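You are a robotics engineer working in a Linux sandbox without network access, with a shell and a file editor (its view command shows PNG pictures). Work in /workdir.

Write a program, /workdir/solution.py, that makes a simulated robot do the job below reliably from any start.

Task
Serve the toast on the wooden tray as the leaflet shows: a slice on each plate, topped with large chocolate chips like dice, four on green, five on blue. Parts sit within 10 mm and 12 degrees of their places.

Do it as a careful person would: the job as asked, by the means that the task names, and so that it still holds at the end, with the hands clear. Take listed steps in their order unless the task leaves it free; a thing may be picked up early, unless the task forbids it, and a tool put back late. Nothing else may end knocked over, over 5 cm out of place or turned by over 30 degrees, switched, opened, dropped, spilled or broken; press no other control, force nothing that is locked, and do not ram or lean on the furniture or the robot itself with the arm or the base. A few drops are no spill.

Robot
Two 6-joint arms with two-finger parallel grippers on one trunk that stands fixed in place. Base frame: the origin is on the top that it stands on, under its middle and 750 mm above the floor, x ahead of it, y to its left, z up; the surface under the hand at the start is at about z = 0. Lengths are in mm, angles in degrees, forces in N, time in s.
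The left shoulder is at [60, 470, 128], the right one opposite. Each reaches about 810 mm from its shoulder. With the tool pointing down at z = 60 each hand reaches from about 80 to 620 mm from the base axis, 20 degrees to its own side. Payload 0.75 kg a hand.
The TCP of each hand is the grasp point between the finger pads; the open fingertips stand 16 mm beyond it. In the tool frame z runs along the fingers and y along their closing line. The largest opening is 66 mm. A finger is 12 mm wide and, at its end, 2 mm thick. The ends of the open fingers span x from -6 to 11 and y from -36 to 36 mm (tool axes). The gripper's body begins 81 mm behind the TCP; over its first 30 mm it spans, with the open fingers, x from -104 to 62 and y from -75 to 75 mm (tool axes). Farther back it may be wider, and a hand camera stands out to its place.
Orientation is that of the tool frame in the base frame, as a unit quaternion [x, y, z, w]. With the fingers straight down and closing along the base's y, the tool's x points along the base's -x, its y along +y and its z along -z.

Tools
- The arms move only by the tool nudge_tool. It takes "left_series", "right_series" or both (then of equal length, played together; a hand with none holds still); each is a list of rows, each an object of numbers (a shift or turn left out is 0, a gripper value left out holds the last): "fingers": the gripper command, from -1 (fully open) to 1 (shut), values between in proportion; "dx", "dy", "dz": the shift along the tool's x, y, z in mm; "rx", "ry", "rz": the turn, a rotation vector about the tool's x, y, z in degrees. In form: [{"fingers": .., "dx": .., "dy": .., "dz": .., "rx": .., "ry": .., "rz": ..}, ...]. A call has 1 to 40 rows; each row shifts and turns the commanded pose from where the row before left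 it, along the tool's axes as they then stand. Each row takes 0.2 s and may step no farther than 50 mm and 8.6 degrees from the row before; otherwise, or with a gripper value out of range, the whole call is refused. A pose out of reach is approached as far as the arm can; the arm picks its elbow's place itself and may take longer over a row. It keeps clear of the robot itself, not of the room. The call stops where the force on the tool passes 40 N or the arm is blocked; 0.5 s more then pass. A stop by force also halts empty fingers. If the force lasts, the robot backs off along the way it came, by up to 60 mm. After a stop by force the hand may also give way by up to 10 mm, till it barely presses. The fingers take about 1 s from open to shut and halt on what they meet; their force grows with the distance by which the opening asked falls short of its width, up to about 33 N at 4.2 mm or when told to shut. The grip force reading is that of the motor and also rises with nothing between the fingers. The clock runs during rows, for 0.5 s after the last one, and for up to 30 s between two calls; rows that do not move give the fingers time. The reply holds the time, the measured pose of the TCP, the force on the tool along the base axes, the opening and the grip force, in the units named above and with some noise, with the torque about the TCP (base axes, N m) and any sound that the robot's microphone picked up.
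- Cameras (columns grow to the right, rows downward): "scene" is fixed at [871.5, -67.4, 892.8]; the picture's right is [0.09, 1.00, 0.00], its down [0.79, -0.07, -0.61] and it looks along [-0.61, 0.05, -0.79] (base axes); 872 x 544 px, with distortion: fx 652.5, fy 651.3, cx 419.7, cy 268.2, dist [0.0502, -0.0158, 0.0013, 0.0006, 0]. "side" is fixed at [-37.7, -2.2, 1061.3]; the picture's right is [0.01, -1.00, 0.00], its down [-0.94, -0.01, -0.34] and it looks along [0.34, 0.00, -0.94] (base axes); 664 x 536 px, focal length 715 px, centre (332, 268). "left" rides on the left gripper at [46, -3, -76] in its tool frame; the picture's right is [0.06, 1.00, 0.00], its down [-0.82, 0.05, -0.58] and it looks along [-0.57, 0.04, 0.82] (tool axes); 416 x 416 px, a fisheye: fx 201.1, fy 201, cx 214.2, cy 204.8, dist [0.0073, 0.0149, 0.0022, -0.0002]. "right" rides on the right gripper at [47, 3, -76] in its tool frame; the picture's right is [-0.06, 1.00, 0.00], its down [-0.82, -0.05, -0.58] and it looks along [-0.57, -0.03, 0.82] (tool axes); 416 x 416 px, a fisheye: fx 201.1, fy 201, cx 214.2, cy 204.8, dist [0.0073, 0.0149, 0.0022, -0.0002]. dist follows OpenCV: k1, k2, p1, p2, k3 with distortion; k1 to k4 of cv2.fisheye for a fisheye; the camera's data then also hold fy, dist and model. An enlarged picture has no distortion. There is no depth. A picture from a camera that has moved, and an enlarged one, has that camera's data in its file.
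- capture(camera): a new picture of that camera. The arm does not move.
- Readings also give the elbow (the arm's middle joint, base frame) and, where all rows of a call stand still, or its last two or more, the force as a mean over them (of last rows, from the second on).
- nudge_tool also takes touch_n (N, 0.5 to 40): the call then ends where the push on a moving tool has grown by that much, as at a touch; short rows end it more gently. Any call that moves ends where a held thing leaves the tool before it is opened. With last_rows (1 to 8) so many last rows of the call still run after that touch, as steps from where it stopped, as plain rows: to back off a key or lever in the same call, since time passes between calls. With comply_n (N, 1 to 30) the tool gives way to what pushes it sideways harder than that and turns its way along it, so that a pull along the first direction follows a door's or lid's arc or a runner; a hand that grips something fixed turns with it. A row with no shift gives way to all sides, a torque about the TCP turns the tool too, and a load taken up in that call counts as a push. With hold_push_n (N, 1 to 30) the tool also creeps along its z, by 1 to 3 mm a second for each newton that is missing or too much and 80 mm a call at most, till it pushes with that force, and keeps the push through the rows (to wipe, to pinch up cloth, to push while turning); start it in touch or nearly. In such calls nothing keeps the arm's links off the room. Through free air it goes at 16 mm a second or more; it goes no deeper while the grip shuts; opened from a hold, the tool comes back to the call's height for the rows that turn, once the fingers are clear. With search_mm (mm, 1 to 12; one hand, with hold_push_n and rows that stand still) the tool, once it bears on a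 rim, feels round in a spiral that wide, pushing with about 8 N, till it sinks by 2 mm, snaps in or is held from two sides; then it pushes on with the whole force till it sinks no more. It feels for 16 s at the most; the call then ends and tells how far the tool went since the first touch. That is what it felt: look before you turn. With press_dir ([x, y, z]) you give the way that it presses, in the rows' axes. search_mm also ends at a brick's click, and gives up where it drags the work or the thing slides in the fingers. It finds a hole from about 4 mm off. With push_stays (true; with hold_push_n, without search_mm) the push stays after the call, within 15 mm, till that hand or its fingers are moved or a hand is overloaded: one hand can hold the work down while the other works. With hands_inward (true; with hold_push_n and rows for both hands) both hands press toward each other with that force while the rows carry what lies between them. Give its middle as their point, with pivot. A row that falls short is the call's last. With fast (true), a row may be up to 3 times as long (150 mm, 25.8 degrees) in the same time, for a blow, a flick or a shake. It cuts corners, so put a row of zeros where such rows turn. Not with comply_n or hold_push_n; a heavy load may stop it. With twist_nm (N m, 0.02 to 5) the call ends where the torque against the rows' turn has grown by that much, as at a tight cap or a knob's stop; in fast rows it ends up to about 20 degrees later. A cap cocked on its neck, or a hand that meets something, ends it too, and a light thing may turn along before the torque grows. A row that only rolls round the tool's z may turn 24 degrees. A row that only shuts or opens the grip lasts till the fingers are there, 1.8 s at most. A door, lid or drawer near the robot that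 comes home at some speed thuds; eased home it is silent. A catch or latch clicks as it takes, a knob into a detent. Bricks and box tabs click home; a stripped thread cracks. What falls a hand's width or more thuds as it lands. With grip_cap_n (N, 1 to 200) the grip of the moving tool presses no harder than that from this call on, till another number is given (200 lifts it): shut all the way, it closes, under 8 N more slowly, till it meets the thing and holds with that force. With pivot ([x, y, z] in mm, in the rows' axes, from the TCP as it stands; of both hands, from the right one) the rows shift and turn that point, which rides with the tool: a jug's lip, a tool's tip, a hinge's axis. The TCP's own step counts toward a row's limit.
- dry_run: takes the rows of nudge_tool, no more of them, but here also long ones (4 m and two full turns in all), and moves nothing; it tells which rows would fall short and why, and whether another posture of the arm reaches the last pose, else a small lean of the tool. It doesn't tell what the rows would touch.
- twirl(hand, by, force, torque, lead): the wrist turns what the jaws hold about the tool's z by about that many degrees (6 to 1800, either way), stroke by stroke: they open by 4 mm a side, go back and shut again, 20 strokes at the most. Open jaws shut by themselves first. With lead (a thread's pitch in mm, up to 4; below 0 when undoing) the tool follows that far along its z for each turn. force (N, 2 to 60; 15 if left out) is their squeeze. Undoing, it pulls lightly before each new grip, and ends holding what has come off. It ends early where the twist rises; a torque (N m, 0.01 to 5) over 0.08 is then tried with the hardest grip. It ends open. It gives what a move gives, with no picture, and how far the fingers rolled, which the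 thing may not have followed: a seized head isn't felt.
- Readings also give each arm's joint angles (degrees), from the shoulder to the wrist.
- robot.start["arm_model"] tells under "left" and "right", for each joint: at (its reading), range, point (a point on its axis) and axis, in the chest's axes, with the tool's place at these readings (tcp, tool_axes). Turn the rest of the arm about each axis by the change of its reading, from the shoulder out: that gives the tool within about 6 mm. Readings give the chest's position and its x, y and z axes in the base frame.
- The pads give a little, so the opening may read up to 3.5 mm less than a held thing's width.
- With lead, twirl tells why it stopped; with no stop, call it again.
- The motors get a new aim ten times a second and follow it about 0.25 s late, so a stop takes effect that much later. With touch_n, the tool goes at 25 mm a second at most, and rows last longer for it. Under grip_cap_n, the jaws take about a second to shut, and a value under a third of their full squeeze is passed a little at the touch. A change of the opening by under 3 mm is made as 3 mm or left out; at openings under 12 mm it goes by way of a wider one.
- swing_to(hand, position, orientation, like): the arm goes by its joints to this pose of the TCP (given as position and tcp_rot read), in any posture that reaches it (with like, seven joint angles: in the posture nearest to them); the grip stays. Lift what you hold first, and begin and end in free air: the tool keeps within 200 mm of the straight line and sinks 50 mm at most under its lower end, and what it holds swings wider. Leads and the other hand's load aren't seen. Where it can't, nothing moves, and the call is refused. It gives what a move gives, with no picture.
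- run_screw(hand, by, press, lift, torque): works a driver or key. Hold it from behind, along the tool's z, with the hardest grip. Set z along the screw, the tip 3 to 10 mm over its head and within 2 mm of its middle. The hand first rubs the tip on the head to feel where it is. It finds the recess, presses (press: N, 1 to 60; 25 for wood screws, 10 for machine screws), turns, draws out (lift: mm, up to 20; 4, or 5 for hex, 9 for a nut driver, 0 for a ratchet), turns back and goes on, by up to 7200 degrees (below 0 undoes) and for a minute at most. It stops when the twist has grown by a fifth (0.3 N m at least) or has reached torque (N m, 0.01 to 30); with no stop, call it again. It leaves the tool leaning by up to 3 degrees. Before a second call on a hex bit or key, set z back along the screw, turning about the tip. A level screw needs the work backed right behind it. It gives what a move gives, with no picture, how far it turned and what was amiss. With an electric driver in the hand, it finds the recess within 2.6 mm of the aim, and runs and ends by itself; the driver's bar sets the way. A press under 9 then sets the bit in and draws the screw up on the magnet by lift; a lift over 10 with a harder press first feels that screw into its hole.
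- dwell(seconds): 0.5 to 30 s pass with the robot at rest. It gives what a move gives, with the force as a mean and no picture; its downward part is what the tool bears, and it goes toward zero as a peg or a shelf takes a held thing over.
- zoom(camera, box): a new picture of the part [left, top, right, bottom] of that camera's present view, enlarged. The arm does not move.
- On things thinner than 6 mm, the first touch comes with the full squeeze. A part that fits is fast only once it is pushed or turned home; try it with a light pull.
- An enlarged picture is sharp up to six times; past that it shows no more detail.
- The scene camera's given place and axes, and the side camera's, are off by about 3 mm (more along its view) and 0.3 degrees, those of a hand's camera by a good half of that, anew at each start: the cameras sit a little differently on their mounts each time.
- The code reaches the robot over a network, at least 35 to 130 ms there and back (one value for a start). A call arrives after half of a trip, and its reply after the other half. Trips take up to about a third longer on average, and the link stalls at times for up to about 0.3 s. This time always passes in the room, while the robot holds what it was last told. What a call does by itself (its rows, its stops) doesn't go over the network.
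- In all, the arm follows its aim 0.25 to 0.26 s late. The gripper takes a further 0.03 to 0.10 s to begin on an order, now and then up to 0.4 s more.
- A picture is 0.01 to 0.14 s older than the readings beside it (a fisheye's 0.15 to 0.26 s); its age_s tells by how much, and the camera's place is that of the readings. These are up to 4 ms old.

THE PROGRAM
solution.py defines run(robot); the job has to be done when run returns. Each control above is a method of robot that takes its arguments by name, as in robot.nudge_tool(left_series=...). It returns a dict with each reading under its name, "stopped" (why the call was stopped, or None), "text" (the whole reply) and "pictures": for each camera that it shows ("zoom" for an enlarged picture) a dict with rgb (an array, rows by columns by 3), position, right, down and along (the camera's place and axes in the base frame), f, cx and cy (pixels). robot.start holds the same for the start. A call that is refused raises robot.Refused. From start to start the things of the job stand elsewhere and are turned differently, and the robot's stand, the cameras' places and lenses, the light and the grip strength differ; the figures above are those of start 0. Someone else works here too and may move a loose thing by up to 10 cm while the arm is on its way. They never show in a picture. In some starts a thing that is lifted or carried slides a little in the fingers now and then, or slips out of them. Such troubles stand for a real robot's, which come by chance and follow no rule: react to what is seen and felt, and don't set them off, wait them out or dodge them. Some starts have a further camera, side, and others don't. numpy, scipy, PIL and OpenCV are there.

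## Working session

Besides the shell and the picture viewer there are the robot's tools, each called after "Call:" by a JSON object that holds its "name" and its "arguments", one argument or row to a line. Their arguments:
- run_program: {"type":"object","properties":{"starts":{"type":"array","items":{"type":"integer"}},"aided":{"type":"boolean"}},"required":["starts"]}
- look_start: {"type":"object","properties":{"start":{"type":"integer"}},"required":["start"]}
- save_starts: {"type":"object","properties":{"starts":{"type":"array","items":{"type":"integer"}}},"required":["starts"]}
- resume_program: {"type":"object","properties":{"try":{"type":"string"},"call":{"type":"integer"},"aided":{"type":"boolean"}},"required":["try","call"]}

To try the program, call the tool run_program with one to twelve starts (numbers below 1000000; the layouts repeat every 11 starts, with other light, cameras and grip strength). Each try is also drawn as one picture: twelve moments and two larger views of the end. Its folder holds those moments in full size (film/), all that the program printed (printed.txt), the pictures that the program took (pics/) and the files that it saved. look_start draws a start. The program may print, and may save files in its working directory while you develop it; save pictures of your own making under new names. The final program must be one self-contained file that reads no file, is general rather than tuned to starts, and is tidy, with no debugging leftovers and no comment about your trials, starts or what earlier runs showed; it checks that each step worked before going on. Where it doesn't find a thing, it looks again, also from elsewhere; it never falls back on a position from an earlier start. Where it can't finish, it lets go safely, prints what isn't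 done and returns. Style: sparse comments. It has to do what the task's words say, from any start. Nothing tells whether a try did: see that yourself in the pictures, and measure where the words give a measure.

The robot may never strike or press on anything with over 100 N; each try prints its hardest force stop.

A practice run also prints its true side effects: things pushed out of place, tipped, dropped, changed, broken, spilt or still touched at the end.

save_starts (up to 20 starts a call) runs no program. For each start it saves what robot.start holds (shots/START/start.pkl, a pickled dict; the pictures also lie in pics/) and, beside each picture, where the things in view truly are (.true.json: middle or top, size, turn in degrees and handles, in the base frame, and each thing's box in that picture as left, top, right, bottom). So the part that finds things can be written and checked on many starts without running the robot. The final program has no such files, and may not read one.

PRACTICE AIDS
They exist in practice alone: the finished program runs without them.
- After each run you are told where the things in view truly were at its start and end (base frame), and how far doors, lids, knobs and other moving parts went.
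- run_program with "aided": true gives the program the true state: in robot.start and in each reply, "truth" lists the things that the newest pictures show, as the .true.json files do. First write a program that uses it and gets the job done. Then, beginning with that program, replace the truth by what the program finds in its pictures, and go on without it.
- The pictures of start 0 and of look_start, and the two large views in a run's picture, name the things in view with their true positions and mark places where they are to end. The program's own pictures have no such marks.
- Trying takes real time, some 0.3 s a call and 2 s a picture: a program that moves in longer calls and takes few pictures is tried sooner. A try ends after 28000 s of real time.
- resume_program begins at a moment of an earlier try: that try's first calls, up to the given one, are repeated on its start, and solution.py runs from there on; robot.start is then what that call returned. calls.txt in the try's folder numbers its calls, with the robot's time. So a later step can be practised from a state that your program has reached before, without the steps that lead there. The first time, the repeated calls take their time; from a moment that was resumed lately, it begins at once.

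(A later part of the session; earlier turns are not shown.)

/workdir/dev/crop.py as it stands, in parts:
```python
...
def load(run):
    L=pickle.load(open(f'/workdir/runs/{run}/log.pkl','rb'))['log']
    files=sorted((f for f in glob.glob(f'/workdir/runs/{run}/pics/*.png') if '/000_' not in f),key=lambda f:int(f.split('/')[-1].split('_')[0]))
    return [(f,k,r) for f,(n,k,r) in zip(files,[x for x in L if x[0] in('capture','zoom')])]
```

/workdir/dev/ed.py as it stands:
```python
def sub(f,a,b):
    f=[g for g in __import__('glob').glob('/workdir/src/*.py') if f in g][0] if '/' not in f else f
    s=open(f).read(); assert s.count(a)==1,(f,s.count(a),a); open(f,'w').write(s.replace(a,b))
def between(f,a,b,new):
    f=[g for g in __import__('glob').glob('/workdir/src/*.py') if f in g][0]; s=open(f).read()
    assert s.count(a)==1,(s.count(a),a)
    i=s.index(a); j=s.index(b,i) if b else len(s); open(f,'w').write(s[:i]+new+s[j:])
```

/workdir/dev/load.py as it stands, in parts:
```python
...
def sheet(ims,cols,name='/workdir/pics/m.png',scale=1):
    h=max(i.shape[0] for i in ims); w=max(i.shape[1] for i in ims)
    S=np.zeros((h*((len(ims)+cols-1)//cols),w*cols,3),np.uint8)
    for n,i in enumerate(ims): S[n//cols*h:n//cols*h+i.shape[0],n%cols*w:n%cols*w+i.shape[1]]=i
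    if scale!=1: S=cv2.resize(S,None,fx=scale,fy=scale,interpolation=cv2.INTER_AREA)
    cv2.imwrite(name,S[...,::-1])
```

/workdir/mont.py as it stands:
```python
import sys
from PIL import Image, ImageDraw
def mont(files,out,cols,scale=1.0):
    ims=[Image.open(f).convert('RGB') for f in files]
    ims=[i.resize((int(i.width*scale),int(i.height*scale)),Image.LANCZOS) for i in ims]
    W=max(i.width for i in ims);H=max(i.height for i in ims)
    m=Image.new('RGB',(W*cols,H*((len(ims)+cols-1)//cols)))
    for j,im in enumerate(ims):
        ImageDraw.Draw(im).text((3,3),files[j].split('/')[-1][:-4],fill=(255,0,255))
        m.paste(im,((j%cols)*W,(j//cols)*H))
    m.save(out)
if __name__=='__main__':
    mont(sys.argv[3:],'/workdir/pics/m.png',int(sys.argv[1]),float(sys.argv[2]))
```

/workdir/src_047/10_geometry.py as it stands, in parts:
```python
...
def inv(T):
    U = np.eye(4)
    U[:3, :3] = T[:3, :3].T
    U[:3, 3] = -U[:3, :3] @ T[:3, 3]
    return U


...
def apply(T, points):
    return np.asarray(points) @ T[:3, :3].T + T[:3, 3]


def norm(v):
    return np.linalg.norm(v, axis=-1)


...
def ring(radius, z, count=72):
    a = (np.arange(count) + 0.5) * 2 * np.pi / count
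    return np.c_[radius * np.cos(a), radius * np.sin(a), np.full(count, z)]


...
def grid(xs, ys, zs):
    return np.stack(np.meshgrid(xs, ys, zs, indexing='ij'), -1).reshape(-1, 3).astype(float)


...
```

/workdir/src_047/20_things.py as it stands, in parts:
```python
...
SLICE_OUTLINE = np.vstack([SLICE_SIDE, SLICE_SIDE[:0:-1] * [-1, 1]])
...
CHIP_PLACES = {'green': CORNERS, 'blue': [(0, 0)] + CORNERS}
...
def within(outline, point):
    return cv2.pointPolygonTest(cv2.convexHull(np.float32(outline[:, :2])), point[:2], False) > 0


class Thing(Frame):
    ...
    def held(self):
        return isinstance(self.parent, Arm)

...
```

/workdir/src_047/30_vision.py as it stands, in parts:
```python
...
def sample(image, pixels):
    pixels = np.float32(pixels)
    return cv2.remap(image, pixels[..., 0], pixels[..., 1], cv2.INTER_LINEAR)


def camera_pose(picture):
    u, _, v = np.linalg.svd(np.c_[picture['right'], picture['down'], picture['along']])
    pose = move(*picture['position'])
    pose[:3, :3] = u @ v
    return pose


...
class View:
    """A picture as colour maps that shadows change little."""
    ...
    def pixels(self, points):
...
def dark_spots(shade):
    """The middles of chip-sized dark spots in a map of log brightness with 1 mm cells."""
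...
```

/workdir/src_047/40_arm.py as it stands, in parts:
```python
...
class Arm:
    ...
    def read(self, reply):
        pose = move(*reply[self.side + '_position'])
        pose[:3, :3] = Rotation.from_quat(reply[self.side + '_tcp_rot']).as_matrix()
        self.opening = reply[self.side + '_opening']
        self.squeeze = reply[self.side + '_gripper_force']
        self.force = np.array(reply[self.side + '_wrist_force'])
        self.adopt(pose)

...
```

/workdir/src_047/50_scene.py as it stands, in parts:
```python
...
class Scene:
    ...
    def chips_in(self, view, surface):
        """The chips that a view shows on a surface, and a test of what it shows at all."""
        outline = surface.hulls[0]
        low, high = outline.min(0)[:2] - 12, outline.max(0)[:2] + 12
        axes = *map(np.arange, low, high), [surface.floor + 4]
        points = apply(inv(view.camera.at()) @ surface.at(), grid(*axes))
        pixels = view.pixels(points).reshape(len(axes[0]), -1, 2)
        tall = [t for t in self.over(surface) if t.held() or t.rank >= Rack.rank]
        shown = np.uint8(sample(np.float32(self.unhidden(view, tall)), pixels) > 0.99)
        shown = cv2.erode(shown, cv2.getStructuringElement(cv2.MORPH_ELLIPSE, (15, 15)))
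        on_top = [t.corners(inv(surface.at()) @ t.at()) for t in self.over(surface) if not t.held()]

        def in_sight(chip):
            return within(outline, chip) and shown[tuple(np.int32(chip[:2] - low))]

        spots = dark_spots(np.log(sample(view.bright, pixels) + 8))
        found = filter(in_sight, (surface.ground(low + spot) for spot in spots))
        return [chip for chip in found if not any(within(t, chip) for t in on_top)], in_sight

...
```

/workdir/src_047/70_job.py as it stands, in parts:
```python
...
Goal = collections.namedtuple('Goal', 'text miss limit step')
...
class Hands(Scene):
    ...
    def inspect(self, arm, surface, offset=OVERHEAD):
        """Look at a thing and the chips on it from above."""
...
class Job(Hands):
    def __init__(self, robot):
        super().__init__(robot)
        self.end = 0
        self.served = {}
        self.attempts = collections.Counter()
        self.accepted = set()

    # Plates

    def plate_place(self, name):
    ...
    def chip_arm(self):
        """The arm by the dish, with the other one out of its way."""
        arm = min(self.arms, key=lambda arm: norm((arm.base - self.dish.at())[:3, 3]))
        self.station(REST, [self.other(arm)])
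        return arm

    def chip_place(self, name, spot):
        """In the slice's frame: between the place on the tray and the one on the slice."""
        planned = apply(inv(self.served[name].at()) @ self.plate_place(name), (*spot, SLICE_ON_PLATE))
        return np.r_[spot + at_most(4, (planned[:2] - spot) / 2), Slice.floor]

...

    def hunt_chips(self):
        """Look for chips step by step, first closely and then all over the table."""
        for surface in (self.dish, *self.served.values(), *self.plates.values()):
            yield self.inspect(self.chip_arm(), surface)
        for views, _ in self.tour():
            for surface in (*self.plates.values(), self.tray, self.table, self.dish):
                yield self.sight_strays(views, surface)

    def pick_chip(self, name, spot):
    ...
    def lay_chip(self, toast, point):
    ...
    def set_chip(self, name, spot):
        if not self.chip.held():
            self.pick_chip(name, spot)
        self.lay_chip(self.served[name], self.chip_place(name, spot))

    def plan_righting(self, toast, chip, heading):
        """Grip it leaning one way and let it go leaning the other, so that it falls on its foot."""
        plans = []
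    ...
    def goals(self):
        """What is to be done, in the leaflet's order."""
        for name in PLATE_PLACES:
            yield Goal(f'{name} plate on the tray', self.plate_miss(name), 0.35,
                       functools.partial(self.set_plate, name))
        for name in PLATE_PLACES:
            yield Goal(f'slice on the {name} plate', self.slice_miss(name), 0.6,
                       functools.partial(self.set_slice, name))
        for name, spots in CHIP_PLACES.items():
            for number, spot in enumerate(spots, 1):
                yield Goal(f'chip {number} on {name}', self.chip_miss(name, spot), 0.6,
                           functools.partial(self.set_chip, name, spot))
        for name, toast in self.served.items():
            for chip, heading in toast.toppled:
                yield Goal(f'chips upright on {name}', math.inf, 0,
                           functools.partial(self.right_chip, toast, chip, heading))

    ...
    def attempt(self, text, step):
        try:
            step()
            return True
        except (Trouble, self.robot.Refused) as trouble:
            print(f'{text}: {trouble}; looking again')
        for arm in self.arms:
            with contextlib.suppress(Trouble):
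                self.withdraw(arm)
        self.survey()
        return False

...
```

Call:
{"name": "run_program", "arguments": {
  "starts": [43,44,45,46]
}}

```text
start 43: the program ran to its end; ended at 1395 s after 795 calls; force stops 0; side effects: none; picture: runs/047_start43/film.png
truly, at the start (base frame, mm): wooden tray middle [266.0, -14.0, 9.0], turned 21.0 degrees; green plate middle [173.0, 266.0, 10.0], turned -68.0 degrees; toast slice middle [408.0, 273.0, 67.0], turned -107.0 degrees; large chocolate chip middle [487.0, -388.0, 10.0], turned -119.0 degrees; large chocolate chip middle [527.0, -382.0, 10.0], turned -72.0 degrees; large chocolate chip middle [548.0, -347.0, 10.0], turned -25.0 degrees; large chocolate chip middle [534.0, -309.0, 10.0], turned 22.0 degrees; blue plate middle [243.0, -429.0, 10.0], turned -146.0 degrees; toast slice middle [458.0, 258.0, 67.0], turned -107.0 degrees; large chocolate chip middle [495.0, -296.0, 10.0], turned 69.0 degrees; large chocolate chip middle [461.0, -319.0, 10.0], turned 116.0 degrees; large chocolate chip middle [457.0, -360.0, 10.0], turned 163.0 degrees; large chocolate chip middle [507.0, -359.0, 10.0], turned -150.0 degrees; large chocolate chip middle [494.0, -328.0, 10.0], turned -103.0 degrees; wooden toast stand middle [433.0, 266.0, 28.0], turned -107.0 degrees; wide yellow dish middle [501.0, -343.0, 16.0], turned -119.0 degrees
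truly, at the end (base frame, mm): wooden tray middle [266.0, -14.0, 9.0], turned 21.0 degrees; green plate middle [342.0, 17.0, 15.0], turned -76.0 degrees; toast slice middle [340.0, 13.0, 23.0], turned 19.0 degrees; large chocolate chip middle [326.0, -18.0, 35.0], turned -68.0 degrees; large chocolate chip middle [307.0, 31.0, 35.0], turned 3.0 degrees; large chocolate chip middle [194.0, -42.0, 35.0], turned 8.0 degrees; large chocolate chip middle [185.0, -48.0, 39.0], turned 84.0 degrees; blue plate middle [191.0, -43.0, 15.0], turned 86.0 degrees; toast slice middle [195.0, -47.0, 23.0], turned -163.0 degrees; large chocolate chip middle [224.0, -61.0, 35.0], turned 112.0 degrees; large chocolate chip middle [205.0, -11.0, 35.0], turned 174.0 degrees; large chocolate chip middle [372.0, -1.0, 34.0], turned 178.0 degrees; large chocolate chip middle [355.0, 51.0, 35.0], turned -72.0 degrees; large chocolate chip middle [179.0, -79.0, 35.0], turned -43.0 degrees; wooden toast stand middle [432.0, 266.0, 28.0], turned -107.0 degrees; wide yellow dish middle [510.0, -340.0, 16.0], turned -120.0 degrees
chip 1 on blue: stopped in row 1 (right hand): the held thing left the tool; the commanded pose is now the measured one; looking again
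chip 5 on blue: no spare chip is to be seen; looking again
chip 5 on blue: no spare chip is to be seen; looking again
chip 5 on blue: no spare chip is to be seen; looking again
chip 5 on blue: no spare chip is to be seen; looking again
chip 5 on blue: no spare chip is to be seen; looking again
chip 5 on blue: no spare chip is to be seen; looking again
chip 5 on blue: no spare chip is to be seen; looking again
Stopped: no success with: chip 5 on blue
Not done: chip 5 on blue

start 44: the program ran to its end; ended at 708 s after 372 calls; force stops 0; side effects: none; picture: runs/047_start44/film.png
truly, at the start (base frame, mm): wooden tray middle [255.0, 17.0, 9.0], turned 22.0 degrees; green plate middle [122.0, 290.0, 10.0], turned 72.0 degrees; toast slice middle [349.0, 329.0, 67.0], turned -109.0 degrees; large chocolate chip middle [478.0, -306.0, 10.0], turned -107.0 degrees; large chocolate chip middle [516.0, -292.0, 10.0], turned -60.0 degrees; large chocolate chip middle [529.0, -254.0, 10.0], turned -13.0 degrees; large chocolate chip middle [507.0, -219.0, 10.0], turned 34.0 degrees; blue plate middle [201.0, -276.0, 10.0], turned 52.0 degrees; toast slice middle [398.0, 312.0, 67.0], turned -109.0 degrees; large chocolate chip middle [466.0, -215.0, 10.0], turned 81.0 degrees; large chocolate chip middle [438.0, -244.0, 10.0], turned 128.0 degrees; large chocolate chip middle [443.0, -285.0, 10.0], turned 175.0 degrees; large chocolate chip middle [492.0, -273.0, 10.0], turned -138.0 degrees; large chocolate chip middle [472.0, -246.0, 10.0], turned -91.0 degrees; leaflet middle [569.0, 83.0, 133.0], turned -91.0 degrees; wooden toast stand middle [373.0, 320.0, 28.0], turned -109.0 degrees
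truly, at the end (base frame, mm): wooden tray middle [255.0, 17.0, 9.0], turned 22.0 degrees; green plate middle [330.0, 44.0, 15.0], turned 62.0 degrees; toast slice middle [177.0, -19.0, 23.0], turned -164.0 degrees; large chocolate chip middle [193.0, 17.0, 34.0], turned -53.0 degrees; large chocolate chip middle [210.0, -35.0, 34.0], turned -13.0 degrees; large chocolate chip middle [178.0, -12.0, 35.0], turned 45.0 degrees; large chocolate chip middle [300.0, 60.0, 34.0], turned 79.0 degrees; blue plate middle [180.0, -14.0, 15.0], turned 65.0 degrees; toast slice middle [336.0, 43.0, 23.0], turned 26.0 degrees; large chocolate chip middle [344.0, 79.0, 35.0], turned 140.0 degrees; large chocolate chip middle [368.0, 30.0, 35.0], turned -167.0 degrees; large chocolate chip middle [146.0, 3.0, 35.0], turned -142.0 degrees; large chocolate chip middle [163.0, -50.0, 35.0], turned -76.0 degrees; large chocolate chip middle [322.0, 10.0, 34.0], turned -60.0 degrees; wooden toast stand middle [373.0, 320.0, 28.0], turned -109.0 degrees; wide yellow dish middle [482.0, -259.0, 16.0], turned -108.0 degrees
The toast is served.

start 45: the program ran to its end; ended at 758 s after 409 calls; force stops 0; side effects: none; picture: runs/047_start45/film.png
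truly, at the start (base frame, mm): wooden tray middle [281.0, 12.0, 9.0], turned 83.0 degrees; green plate middle [158.0, 305.0, 10.0], turned 86.0 degrees; toast slice middle [351.0, 328.0, 67.0], turned -94.0 degrees; large chocolate chip middle [567.0, -281.0, 10.0], turned -52.0 degrees; large chocolate chip middle [578.0, -242.0, 10.0], turned -5.0 degrees; large chocolate chip middle [553.0, -209.0, 10.0], turned 42.0 degrees; large chocolate chip middle [512.0, -208.0, 10.0], turned 89.0 degrees; blue plate middle [148.0, -307.0, 10.0], turned -19.0 degrees; toast slice middle [403.0, 325.0, 67.0], turned -94.0 degrees; large chocolate chip middle [486.0, -239.0, 10.0], turned 136.0 degrees; large chocolate chip middle [494.0, -279.0, 10.0], turned -177.0 degrees; large chocolate chip middle [530.0, -298.0, 10.0], turned -130.0 degrees; large chocolate chip middle [548.0, -251.0, 10.0], turned -83.0 degrees; large chocolate chip middle [514.0, -251.0, 10.0], turned -36.0 degrees; leaflet middle [569.0, 142.0, 133.0], turned -92.0 degrees; wide yellow dish middle [531.0, -251.0, 16.0], turned -52.0 degrees
truly, at the end (base frame, mm): wooden tray middle [281.0, 12.0, 9.0], turned 83.0 degrees; green plate middle [290.0, 89.0, 15.0], turned 89.0 degrees; toast slice middle [278.0, -68.0, 23.0], turned -96.0 degrees; large chocolate chip middle [274.0, -70.0, 35.0], turned -6.0 degrees; large chocolate chip middle [298.0, -96.0, 35.0], turned 55.0 degrees; large chocolate chip middle [249.0, -41.0, 35.0], turned 89.0 degrees; large chocolate chip middle [243.0, -90.0, 35.0], turned 120.0 degrees; blue plate middle [272.0, -68.0, 15.0], turned -37.0 degrees; toast slice middle [295.0, 92.0, 23.0], turned -98.0 degrees; large chocolate chip middle [315.0, 67.0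, 35.0], turned -164.0 degrees; large chocolate chip middle [268.0, 122.0, 35.0], turned -87.0 degrees; large chocolate chip middle [262.0, 73.0, 35.0], turned -85.0 degrees; large chocolate chip middle [304.0, -48.0, 35.0], turned -53.0 degrees; large chocolate chip middle [322.0, 114.0, 35.0], turned 40.0 degrees; wooden toast stand middle [374.0, 327.0, 28.0], turned -94.0 degrees; wide yellow dish middle [528.0, -250.0, 16.0], turned -51.0 degrees
chip 1 on green: stopped in row 5 (right hand): the held thing left the tool; the commanded pose is now the measured one; looking again
The toast is served.

start 46: the program ran to its end; ended at 787 s after 440 calls; force stops 0; side effects: none; picture: runs/047_start46/film.png
truly, at the start (base frame, mm): wooden tray middle [287.0, 28.0, 9.0], turned 177.0 degrees; green plate middle [172.0, 271.0, 10.0], turned -28.0 degrees; toast slice middle [374.0, 240.0, 67.0], turned -90.0 degrees; large chocolate chip middle [486.0, -421.0, 10.0], turned -115.0 degrees; large chocolate chip middle [526.0, -413.0, 10.0], turned -68.0 degrees; large chocolate chip middle [544.0, -376.0, 10.0], turned -21.0 degrees; large chocolate chip middle [527.0, -339.0, 10.0], turned 26.0 degrees; blue plate middle [150.0, -197.0, 10.0], turned 11.0 degrees; toast slice middle [426.0, 239.0, 67.0], turned -90.0 degrees; large chocolate chip middle [487.0, -329.0, 10.0], turned 73.0 degrees; large chocolate chip middle [455.0, -354.0, 10.0], turned 120.0 degrees; large chocolate chip middle [454.0, -395.0, 10.0], turned 167.0 degrees; large chocolate chip middle [504.0, -390.0, 10.0], turned -146.0 degrees; large chocolate chip middle [489.0, -360.0, 10.0], turned -99.0 degrees; wide yellow dish middle [497.0, -375.0,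 16.0], turned -115.0 degrees; wooden toast stand middle [400.0, 239.0, 28.0], turned -90.0 degrees
truly, at the end (base frame, mm): wooden tray middle [287.0, 28.0, 9.0], turned 177.0 degrees; green plate middle [205.0, 32.0, 15.0], turned 149.0 degrees; toast slice middle [203.0, 40.0, 23.0], turned 179.0 degrees; large chocolate chip middle [229.0, 61.0, 35.0], turned -24.0 degrees; large chocolate chip middle [227.0, 8.0, 34.0], turned -8.0 degrees; large chocolate chip middle [343.0, -1.0, 34.0], turned 42.0 degrees; large chocolate chip middle [391.0, -3.0, 35.0], turned 58.0 degrees; blue plate middle [366.0, 24.0, 15.0], turned -11.0 degrees; toast slice middle [367.0, 30.0, 23.0], turned -1.0 degrees; large chocolate chip middle [367.0, 26.0, 35.0], turned 132.0 degrees; large chocolate chip middle [393.0, 53.0, 35.0], turned -149.0 degrees; large chocolate chip middle [181.0, 64.0, 36.0], turned -121.0 degrees; large chocolate chip middle [179.0, 9.0, 35.0], turned -71.0 degrees; large chocolate chip middle [345.0, 55.0, 35.0], turned -26.0 degrees; wooden toast stand middle [399.0, 239.0, 28.0], turned -91.0 degrees; wide yellow dish middle [507.0, -363.0, 16.0], turned -113.0 degrees
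chip 1 on blue: the fingers missed the chip; looking again
chip 1 on blue: the chip is not where it was; looking again
The toast is served.
```

View /workdir/runs/047_start43/film.png

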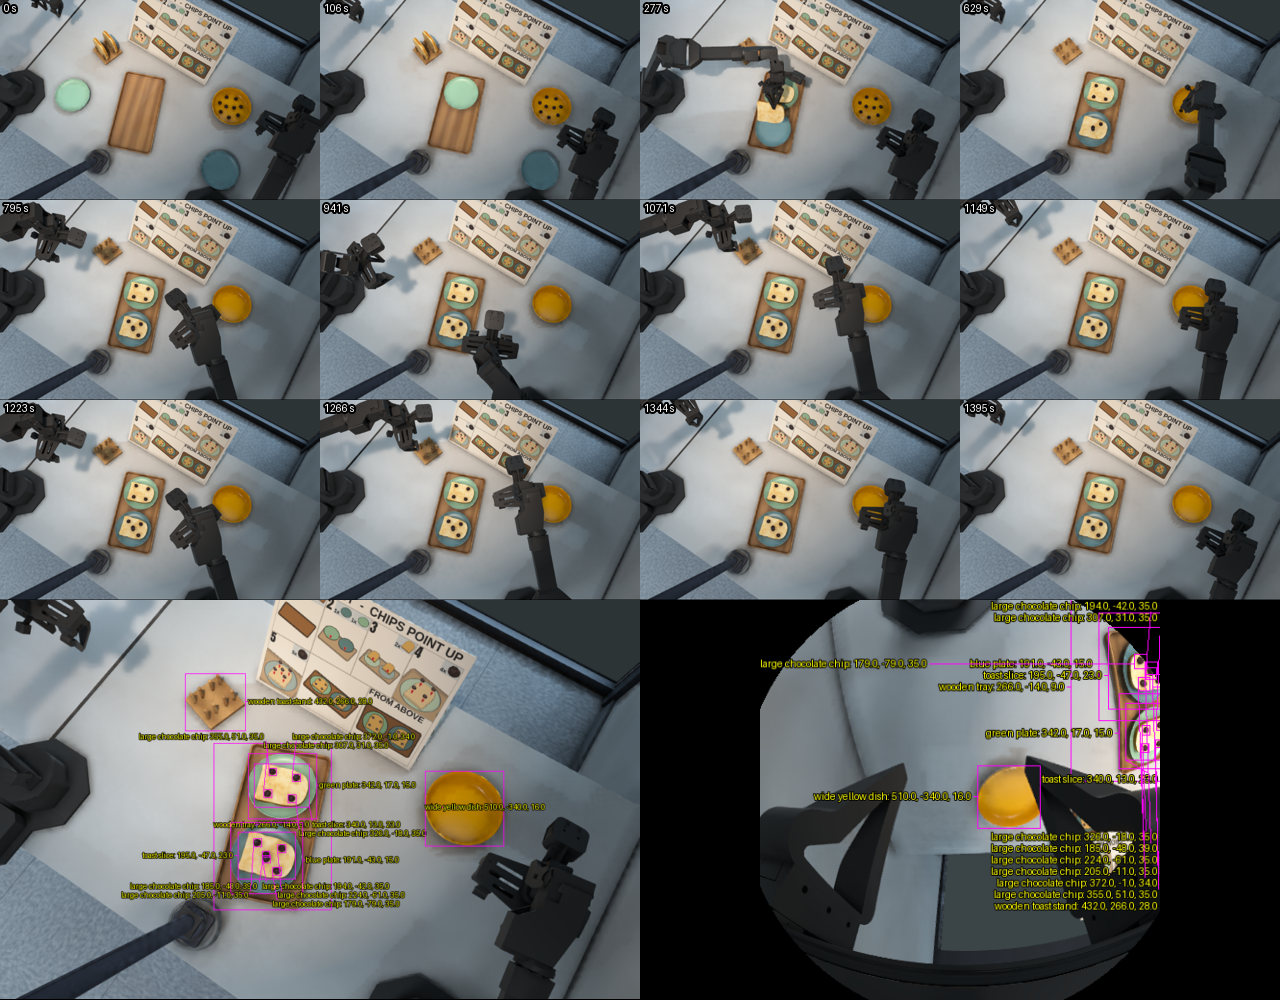

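```bash
cd /workdir; ls runs/047_start43 | head; grep -n "left the tool" runs/047_start43/calls.txt | head; sed -n 1,5p runs/047_start43/calls.txt | cut -c1-200
```

```text
calls.txt
film
film.png
pics
printed.txt
solution.py
1 0.3 s capture
2 0.7 s capture
3 1.5 s swing_to
4 5.5 s nudge_tool
5 6.3 s swing_to
```

```bash
cd /workdir && awk '$2>500 && $2<640' runs/047_start43/calls.txt | awk '{printf "%s:%s:%s ", $1,$2,substr($4,1,3)}'; echo; ls runs/047_start43/pics | grep png | awk 'NR>60 && NR<100' | tr '\n' ' '; cat dev/mont.py; cat dev/load.py
```

```text
264:502.3:nud 265:502.6:cap 266:504.5:nud 267:504.9:nud 268:505.7:nud 269:506.5:nud 270:507.2:nud 271:508.0:nud 272:508.8:nud 273:509.6:nud 274:510.7:nud 275:512.5:nud 276:514.7:nud 277:516.9:nud 278:517.6:swi 279:525.0:nud 280:529.0:nud 281:529.3:cap 282:529.8:cap 283:530.2:cap 284:530.9:cap 285:535.0:nud 286:542.3:nud 287:542.6:cap 288:544.1:nud 289:545.1:nud 290:546.1:nud 291:547.2:nud 292:548.2:nud 293:549.8:nud 294:550.5:nud 295:551.3:nud 296:552.1:nud 297:554.5:nud 298:561.5:nud 299:561.8:cap 300:563.6:nud 301:564.5:nud 302:565.5:nud 303:566.8:nud 304:568.0:nud 305:569.5:nud 306:575.5:nud 307:575.8:cap 308:584.2:nud 309:584.5:cap 310:585.9:nud 311:586.9:nud 312:587.9:nud 313:588.8:nud 314:589.8:nud 315:590.8:nud 316:591.7:nud 317:593.2:nud 318:594.2:nud 319:595.5:nud 320:596.3:nud 321:597.1:nud 322:597.8:nud 323:600.2:nud 324:606.3:nud 325:606.6:cap 326:608.4:nud 327:609.4:nud 328:610.5:nud 329:611.7:nud 330:613.3:nud 331:619.7:nud 332:620.0:cap 333:628.9:nud 334:629.2:cap 335:630.7:nud 336:631.6:nud 337:632.6:nud 338:633.6:nud 339:634.6:nud 340:635.9:nud 341:636.7:nud 342:637.5:nud 343:638.2:nud 
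321_left.png 322_right.png 325_right.png 338_right.png 346_right.png 348_right.png 365_right.png 372_right.png 375_right.png 387_right.png 394_right.png 397_right.png 410_right.png 417_right.png 421_right.png 424_right.png 427_right.png 430_right.png 433_right.png 436_scene.png 437_side.png 438_left.png 439_right.png 442_scene.png 443_side.png 444_left.png 445_right.png 448_scene.png 449_side.png 450_left.png 451_right.png 454_scene.png 455_side.png 456_left.png 457_right.png 460_scene.png 461_side.png 462_left.png 463_right.png import glob,pickle,json,sys,time
for _f in sorted(glob.glob('/workdir/src/*.py')): exec(compile(open(_f).read(),_f,'exec'))
np.set_printoptions(precision=1, suppress=True, linewidth=220)
time.sleep=lambda s:None
def truth(s):
    th={}
    for f in glob.glob(f'/workdir/shots/{s}/pics/*.true.json'):
        for t in json.load(open(f))['things']: th[(t['name'],tuple(t['centre']))]=t
    return list(th.values())
class Shot:
    Refused=Exception
    def __init__(s,n): s.start=pickle.load(open(f'/workdir/shots/{n}/start.pkl','rb'))
    def capture(s,camera): return s.start
def overlay(scene,view,k=1,mask=True):
    im=np.ascontiguousarray(view.lens['rgb']).copy()
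    im=cv2.resize(im,None,fx=k,fy=k,interpolation=cv2.INTER_CUBIC)
    into=inv(view.camera.at())
    for t in scene.things:
        if t.known:
            for h in t.shapes():
                b=apply(into@t.at(),h)
                if unit(b)[:,2].max()>.1:
                    for u in view.pixels(silhouette(b,4)[0]):
                        u=np.int32(np.round((u+.5)*k-.5))
                        if 0<=u[0]<im.shape[1] and 0<=u[1]<im.shape[0]: cv2.circle(im,tuple(map(int,u)),1 if k>1 else 0,(255,0,255),-1)
    if mask:
        m=cv2.resize(scene.robot_mask(view,0),None,fx=k,fy=k,interpolation=cv2.INTER_NEAREST)
        im[(m>0)&(cv2.erode(m,np.ones((3,3)))==0)]=(0,255,0)
    return im
def sheet(ims,cols,name='/workdir/pics/m.png',scale=1):
    h=max(i.shape[0] for i in ims); w=max(i.shape[1] for i in ims)
    S=np.zeros((h*((len(ims)+cols-1)//cols),w*cols,3),np.uint8)
    for n,i in enumerate(ims): S[n//cols*h:n//cols*h+i.shape[0],n%cols*w:n%cols*w+i.shape[1]]=i
    if scale!=1: S=cv2.resize(S,None,fx=scale,fy=scale,interpolation=cv2.INTER_AREA)
    cv2.imwrite(name,S[...,::-1])cat: dev/mont.py: No such file or directory
```

```bash
cd /workdir && cat mont.py; P=runs/047_start43/pics; ls $P | grep png | awk 'NR>54 && NR<66' | tr '\n' ' '; python3 mont.py 3 1 $P/322_right.png $P/338_right.png $P/346_right.png $P/372_right.png $P/417_right.png $P/427_right.png
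```

```text
import sys
from PIL import Image, ImageDraw
def mont(files,out,cols,scale=1.0):
    ims=[Image.open(f).convert('RGB') for f in files]
    ims=[i.resize((int(i.width*scale),int(i.height*scale)),Image.LANCZOS) for i in ims]
    W=max(i.width for i in ims);H=max(i.height for i in ims)
    m=Image.new('RGB',(W*cols,H*((len(ims)+cols-1)//cols)))
    for j,im in enumerate(ims):
        ImageDraw.Draw(im).text((3,3),files[j].split('/')[-1][:-4],fill=(255,0,255))
        m.paste(im,((j%cols)*W,(j//cols)*H))
    m.save(out)
if __name__=='__main__':
    mont(sys.argv[3:],'/workdir/pics/m.png',int(sys.argv[1]),float(sys.argv[2]))
279_right.png 287_right.png 289_right.png 302_right.png 319_scene.png 320_side.png 321_left.png 322_right.png 325_right.png 338_right.png 346_right.png 
```

View /workdir/pics/m.png

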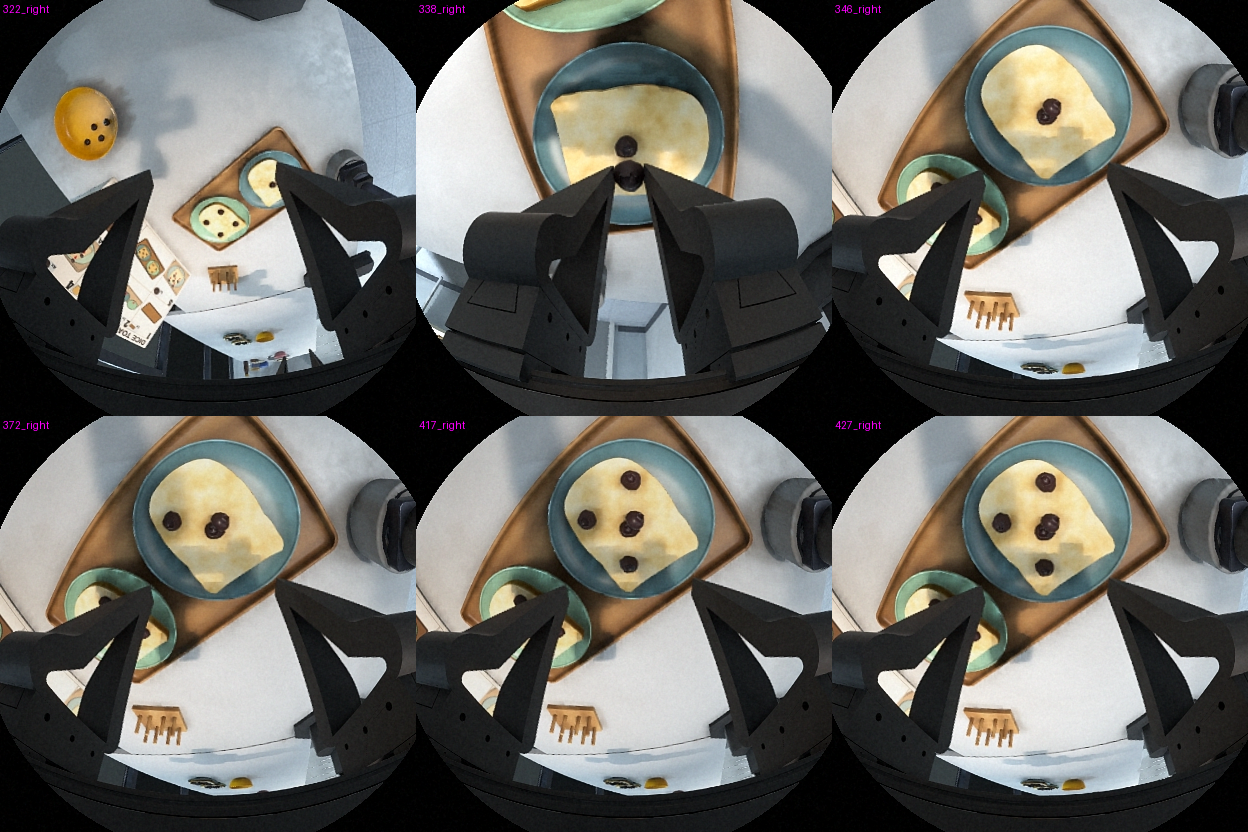

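```bash
cd /workdir && cat > /tmp/e.py <<'EOF'
exec(open('/workdir/dev/ed.py').read())
between('30_','    spots = []\n    for cell in np.argwhere((darkest','\n\ndef chip_misfits','''    cells, spots = [], []
    for cell in sorted(np.argwhere((darkest & (around - inner > 0.45))[14:-14, 14:-14]) + 14,
                       key=lambda cell: inner[tuple(cell)]):
        if all(norm(cell - other) > 9 for other in cells):
            cells.append(cell)
    for i, j in cells:
        dark = np.argwhere(shade[i - 11:i + 12, j - 11:j + 12] < (around[i, j] + inner[i, j]) / 2)
        dark += [i - 11, j - 11]
        nearest = norm(dark[:, None] - cells).min(1)
        spots.append(dark[norm(dark - [i, j]) <= np.minimum(nearest, 11)].mean(0) - 14)
    return spots
''')
EOF
cat dev/ed.py; python3 /tmp/e.py; sed -n '/^def dark_spots/,/^def chip_misfits/p' src/30_vision.py
cat > /tmp/t.py <<'EOF'
exec(open('/workdir/dev/load.py').read())
class C: white=None
ims=[]
for n in (346,372,394,417,427):
    f=f'/workdir/runs/047_start43/pics/{n}_right'
    p=json.load(open(f+'.json')); p['rgb']=cv2.imread(f+'.png')[...,::-1]
    if 'f' not in p: print(p.keys())
    v=View(C(),p); xs,ys=np.arange(120,270),np.arange(-120,30)
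    px=v.pixels(apply(inv(camera_pose(p)),grid(xs,ys,[33]))).reshape(len(xs),-1,2)
    sh=np.log(sample(v.bright,px)+8); s=dark_spots(sh); print(n,[x+[120,-120] for x in s])
EOF
python3 /tmp/t.py
```

```text
def sub(f,a,b):
    f=[g for g in __import__('glob').glob('/workdir/src/*.py') if f in g][0] if '/' not in f else f
    s=open(f).read(); assert s.count(a)==1,(f,s.count(a),a); open(f,'w').write(s.replace(a,b))
def between(f,a,b,new):
    f=[g for g in __import__('glob').glob('/workdir/src/*.py') if f in g][0]; s=open(f).read()
    assert s.count(a)==1,(s.count(a),a)
    i=s.index(a); j=s.index(b,i) if b else len(s); open(f,'w').write(s[:i]+new+s[j:])
def dark_spots(shade):
    """The middles of chip-sized dark spots in a map of log brightness with 1 mm cells."""
    shade = np.pad(shade, 14, 'edge')
    core = cv2.getStructuringElement(cv2.MORPH_ELLIPSE, (15, 15))
    inner = cv2.filter2D(shade, -1, core / core.sum())
    smooth = cv2.blur(shade, (3, 3))
    steps = np.int32(np.round(ring(13, 0, 12)[:, :2]))
    around = np.sort([np.roll(smooth, step, (0, 1)) for step in steps], 0)[3]
    darkest = inner == cv2.erode(inner, core)
    cells, spots = [], []
    for cell in sorted(np.argwhere((darkest & (around - inner > 0.45))[14:-14, 14:-14]) + 14,
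                       key=lambda cell: inner[tuple(cell)]):
        if all(norm(cell - other) > 9 for other in cells):
            cells.append(cell)
    for i, j in cells:
        dark = np.argwhere(shade[i - 11:i + 12, j - 11:j + 12] < (around[i, j] + inner[i, j]) / 2)
        dark += [i - 11, j - 11]
        nearest = norm(dark[:, None] - cells).min(1)
        spots.append(dark[norm(dark - [i, j]) <= np.minimum(nearest, 11)].mean(0) - 14)
    return spots


def chip_misfits(view, pose):
346 [array([185.4, -29. ])]
372 [array([216.6, -46. ]), array([185.5, -28.9])]
394 [array([216.5, -46.2]), array([185.4, -29. ]), array([173.8, -64.7])]
417 [array([197.1,   2.4]), array([216.6, -45.9]), array([185.5, -29. ]), array([173.9, -64.4])]
427 [array([196.8,   2.2]), array([216.3, -46.1]), array([185.1, -29.2]), array([173.6, -64.5])]
```

```bash
cd /workdir && cat >> /tmp/t.py <<'EOF'
    c=sh[35:95,61:121]; ims.append(np.dstack([cv2.resize(np.uint8(np.clip((c-2.5)*85,0,255)),None,fx=5,fy=5,interpolation=cv2.INTER_NEAREST)]*3))
sheet(ims[:4],4)
EOF
python3 /tmp/t.py >/dev/null
```

```text
(no output)
```

View /workdir/pics/m.png

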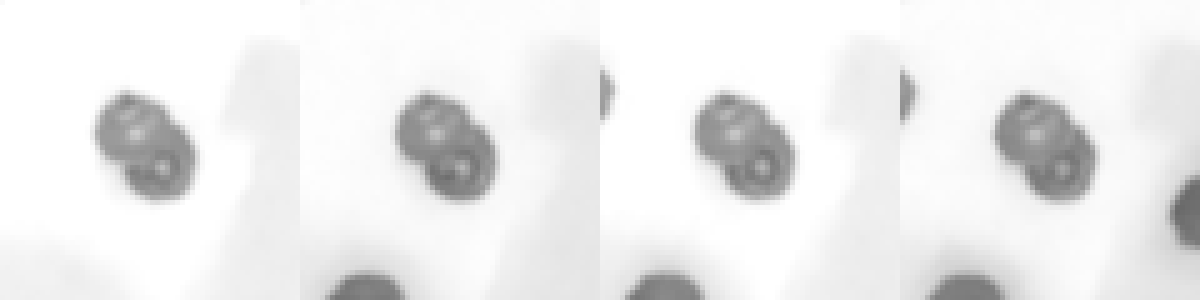

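```bash
cd /workdir && cat > /tmp/e.py <<'EOF'
exec(open('/workdir/dev/ed.py').read())
sub('70_','''        self.accepted = set()

''','''        self.accepted = set()
        self.counted = False

''')
sub('70_','''    def hunt_chips(self):''','''    def count_chips(self):
        for surface in (*self.served.values(), self.dish):
            self.inspect(self.chip_arm(), surface)
        self.counted = True

    def hunt_chips(self):''')
sub('70_','''        if not self.chip.held():
            self.pick_chip(name, spot)
        self.lay_chip(self.served[name], self.chip_place(name, spot))
''','''        if not self.chip.held():
            if self.chip.handled and not self.counted:
                return self.count_chips()
            self.pick_chip(name, spot)
        return self.lay_chip(self.served[name], self.chip_place(name, spot))
''')
EOF
cat dev/xtopple.py; cat dev/xslip.py; cat dev/slips.py
cat > /tmp/t2.py <<'EOF'
exec(open('/workdir/dev/load.py').read())
rng=np.random.default_rng(0)
for d in (0,10,12,13,14,16):
    res=[]
    for k in range(60):
        a=rng.uniform(0,6.3); c=[np.array([30,30])+rng.uniform(-1,1,2)]; c+= [c[0]+d*np.array([np.cos(a),np.sin(a)])]*(d>0)
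        I=np.indices((60,60)).transpose(1,2,0); im=np.full((60,60),200.,np.float32)
        for q in c: im[norm(I-q)<7.4]=rng.uniform(25,50)
        s=dark_spots(np.log(cv2.GaussianBlur(im,(0,0),.8)+8+np.float32(rng.normal(0,2,im.shape))))
        res.append((len(s),max(min(norm(x-q) for x in s) for q in c)))
    print(d,np.mean(res,0))
EOF
python3 /tmp/t2.py
```

```text
_n = [0]; _lc = Job.lay_chip; _pc = Job.plan_chip
TOP = (1, 3, 5, 8)
def _plan_chip(s, source, target):
    if _n[0] + 1 not in TOP: return _pc(s, source, target)
    plans = []
    for arm, a, b in itertools.product([s.chip_arm()], (36, 24), (48, 40)):
        G = aimed((0, 0, 9), 0, b, 180) @ move(z=4) @ move(*-TIP)
        p = s.transfer(arm, s.chip, s.chip_options(arm, *source, chip_grip(a)), s.chip_options(arm, *target, G))
        plans.append(p._replace(merit=p.merit ** .3 * math.exp((a + b) / 10)))
    return best(plans) if best(plans).merit else _pc(s, source, target)
def _lay_chip(s, toast, point):
    _n[0] += 1; _lc(s, toast, point)
Job.lay_chip = _lay_chip; Job.plan_chip = _plan_chip

_rng = np.random.default_rng(int(time.time() * 1000) % 100000)
DROP = {Plate: (1, 45), Slice: (2, 45), Chip: (0, 45)}
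_left = {}; _done = collections.Counter(); _send0 = Arm.send
def _send(arm, rows):
    t = arm.load
    if not t or _done[type(t)] >= DROP[type(t)][0] or _left.get(t) == 'done': return _send0(arm, rows)
    n = _left.setdefault(t, int(_rng.uniform(4, DROP[type(t)][1])))
    if n >= len(rows): _left[t] -= len(rows); return _send0(arm, rows)
    _done[type(t)] += 1; _left[t] = 'done' if type(t) is not Chip else 100 + n
    o = arm.opening; F = lambda o: 1 - o / 33
    arm.order(rows[:n] + [dict(rows[n], fingers=F(o + 5)), STILL, STILL, STILL]); arm.fingers(11.3 * (type(t) is Slice)); arm.lost()
    s = _jobs[0]; tr = []
    for c in s.fixed + [arm.camera]:
        s.robot.capture(camera=c.name); tr.append(true_of(s.robot, t.name, t.at()[:3, 3]))
    u = min((u for u in tr if u), key=lambda u: norm(u['centre'] - t.at()[:3, 3]), default=None)
    print('DROP', len(s.robot.log), t.name, t.at()[:3, 3].round(), 'op', arm.opening, u and (u['centre'], u['tilt']))
    raise Trouble('left')
Arm.send = _send
if not DROP[Chip][0]:
    CHIP_PLACES = {'green': [], 'blue': []}; Job.check_slices = lambda s: None; run = _run0
import pickle,glob,sys
for f in sorted(glob.glob(f'/workdir/runs/{sys.argv[1]}*/log.pkl')):
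    L=pickle.load(open(f,'rb'))['log']
    for i,(n,k,r) in enumerate(L):
        if isinstance(r,dict) and r.get('stopped'):
            side='left' if 'left_series' in k else 'right'
            p=[x[2] for x in L[:i] if isinstance(x[2],dict) and side+'_opening' in x[2]][-1]
            rows=k[side+'_series']
            print(f.split('/')[-2],i+1,r['stopped'][11:18],'of',len(rows),[round(x['fingers'],2) for x in rows if 'fingers' in x],'z',p[side+'_position'][2],'->',r[side+'_position'][2],'op',p[side+'_opening'],p[side+'_gripper_force'],'->',r[side+'_opening'],r[side+'_gripper_force'])
0 [1.  0.1]
10 [1.  7.3]
12 [1.3 6.9]
13 [1.6 4.7]
14 [1.9 1.6]
16 [2.  0.1]
```

```bash
cd /workdir && cat > /tmp/e.py <<'EOF'
exec(open('/workdir/dev/ed.py').read())
between('30_','def dark_spots','\n\ndef chip_misfits','''def round_kernel(size):
    return cv2.getStructuringElement(cv2.MORPH_ELLIPSE, (size, size))


def dark_spots(shade):
    """The middles of chip-sized dark spots in a map of log brightness with 1 mm cells."""
    shade, core = np.pad(shade, 14, 'edge'), round_kernel(15)
    inner, smooth = cv2.filter2D(shade, -1, core / core.sum()), cv2.blur(shade, (3, 3))
    steps = np.int32(np.round(ring(13, 0, 12)[:, :2]))
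    around = np.sort([np.roll(smooth, step, (0, 1)) for step in steps], 0)[3]
    depth = np.minimum(cv2.morphologyEx(shade, cv2.MORPH_BLACKHAT, round_kernel(25)), 0.7)
    filled = cv2.filter2D(depth, -1, core / core.sum())
    peaks = (filled == cv2.dilate(filled, round_kernel(9))) & (around - inner > 0.45)
    cells, spots = [], []
    for cell in sorted(np.argwhere(peaks[14:-14, 14:-14]) + 14, key=lambda c: -filled[tuple(c)]):
        if all(norm(cell - other) > 9 for other in cells):
            cells.append(cell)
    for i, j in cells:
        dark = np.argwhere(shade[i - 11:i + 12, j - 11:j + 12] < (around[i, j] + inner[i, j]) / 2)
        dark += [i - 11, j - 11]
        nearest = norm(dark[:, None] - cells).min(1)
        spots.append(dark[norm(dark - [i, j]) <= np.minimum(nearest, 11)].mean(0) - 14)
    return spots
''')
sub('50_','cv2.erode(shown, cv2.getStructuringElement(cv2.MORPH_ELLIPSE, (15, 15)))','cv2.erode(shown, round_kernel(15))')
sub('70_','''        self.accepted = set()

''','''        self.accepted = set()
        self.counted = False

''')
sub('70_','''    def hunt_chips(self):''','''    def count_chips(self):
        """See where the chips are: one that has slipped out may lie on a slice."""
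        for surface in [*self.served.values()] * self.chip.handled + [self.dish]:
            self.inspect(self.chip_arm(), surface)
        self.counted = True

    def hunt_chips(self):''')
sub('70_','''        for name, spots in CHIP_PLACES.items():
            for number''','''        yield Goal('chips counted', 0 if self.counted else 1, 0, self.count_chips)
        for name, spots in CHIP_PLACES.items():
            for number''')
sub('70_','''            print(f'{text}: {trouble}; looking again')
''','''            print(f'{text}: {trouble}; looking again')
        self.counted = False
''')
EOF
python3 /tmp/e.py; python3 /tmp/t2.py; python3 /tmp/t.py; cat dev/exam.py; ls runs/*/exam.pkl runs/*/chips.pkl | wc -l
```

```text
0 [1.  0.1]
10 [1.6 3.1]
12 [2.  0.3]
13 [2.  0.2]
14 [2.  0.2]
16 [2.  0.1]
346 [array([185.4, -29. ])]
372 [array([185.1, -29.1]), array([260.6, -16.1]), array([216.6, -46. ])]
394 [array([185.1, -29.2]), array([216.5, -46.2]), array([173.8, -64.7])]
417 [array([197.1,   2.4]), array([182.4, -31.7]), array([216.7, -45.9]), array([173.9, -64.4])]
427 [array([196.8,   2.2]), array([260.3, -16.2]), array([216.3, -46.1]), array([185.1, -29.2]), array([173.6, -64.5])]
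exec(open('/workdir/dev/load.py').read())
class Cam:
    def __init__(s,d): s.white=d['white']
def groups(pats):
    G=collections.defaultdict(list)
    for f in sorted(sum((glob.glob(f'/workdir/runs/{p}*/exam.pkl') for p in pats),[])):
        for d in pickle.load(open(f,'rb')):
            v=View(Cam(d),d['pic'])
            for c,t in d['chips']:
                if t: G[f.split('/')[-2],d['n'],tuple(t['centre']),t['tilt']].append((v,d['into']@move(*c)))
    return G
def crop(v,pose):
    p=v.pixels(apply(pose,grid(np.arange(-16,16,.33),np.arange(-16,16,.33),[4]))).reshape(97,97,2)
    return np.uint8(255*(cv2.remap(v.lens['rgb'],np.float32(p[...,0]),np.float32(p[...,1]),cv2.INTER_CUBIC)/255)**.7)
if __name__=='__main__':
    G=groups(sys.argv[1:]); S={}
    for k,g in G.items():
        m=np.sqrt(np.mean([chip_misfits(*a) for a in g],0)); S[k]=(m[0]-m[1:].min(),m[0],len(g))
    up_=sorted((k for k in S if k[3]<30),key=lambda k:-S[k][0]); tp=[k for k in S if k[3]>=30]
    print(len(up_),'up',np.round(100*np.percentile([S[k][0] for k in up_],[0,50,90,100])),'rms',np.round(100*np.percentile([S[k][1] for k in up_],[0,50,90,100])),'views',collections.Counter(S[k][2] for k in S))
    for k in tp+up_[:3]: print(k,np.round(np.array(S[k])*100))
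    show=list({k[::2]:k for k in tp}.values())[:6]+up_[:6]
    ims=[np.vstack([crop(*a) for a in (G[k]*3)[:3]]) for k in show]
    cv2.imwrite('/workdir/pics/m.png',np.hstack(ims)[...,::-1])
8
```

```bash
cd /workdir && cat > /tmp/t3.py <<'EOF'
exec(open('/workdir/dev/load.py').read())
new=dark_spots; s=open('/workdir/src_047/30_vision.py').read(); exec(s[s.index('def dark_spots'):s.index('def chip_misfits')]); old=dark_spots
class Cam:
    def __init__(s,d): s.white=d['white']
n=0;D=[]
for f in sorted(glob.glob('/workdir/runs/*/exam.pkl')):
    for d in pickle.load(open(f,'rb')):
        v=View(Cam(d),d['pic']); low=np.array([-55,-65]); ax=np.arange(-55,55),np.arange(-65,70),[10]
        sh=np.log(sample(v.bright,v.pixels(apply(d['into'],grid(*ax))).reshape(110,-1,2))+8)
        a,b=([x+low for x in g(sh) if within(SLICE_OUTLINE,x+low)] for g in (old,new)); n+=1
        if len(a)!=len(b): print(f,d['n'],np.round(a).tolist(),np.round(b).tolist())
        else: D+=[min(norm(x-y) for y in b) for x in a]
print(n,np.percentile(D,[50,90,100])*10)
EOF
python3 /tmp/t3.py
```

```text
86 [ 0.   1.1 17.6]
```

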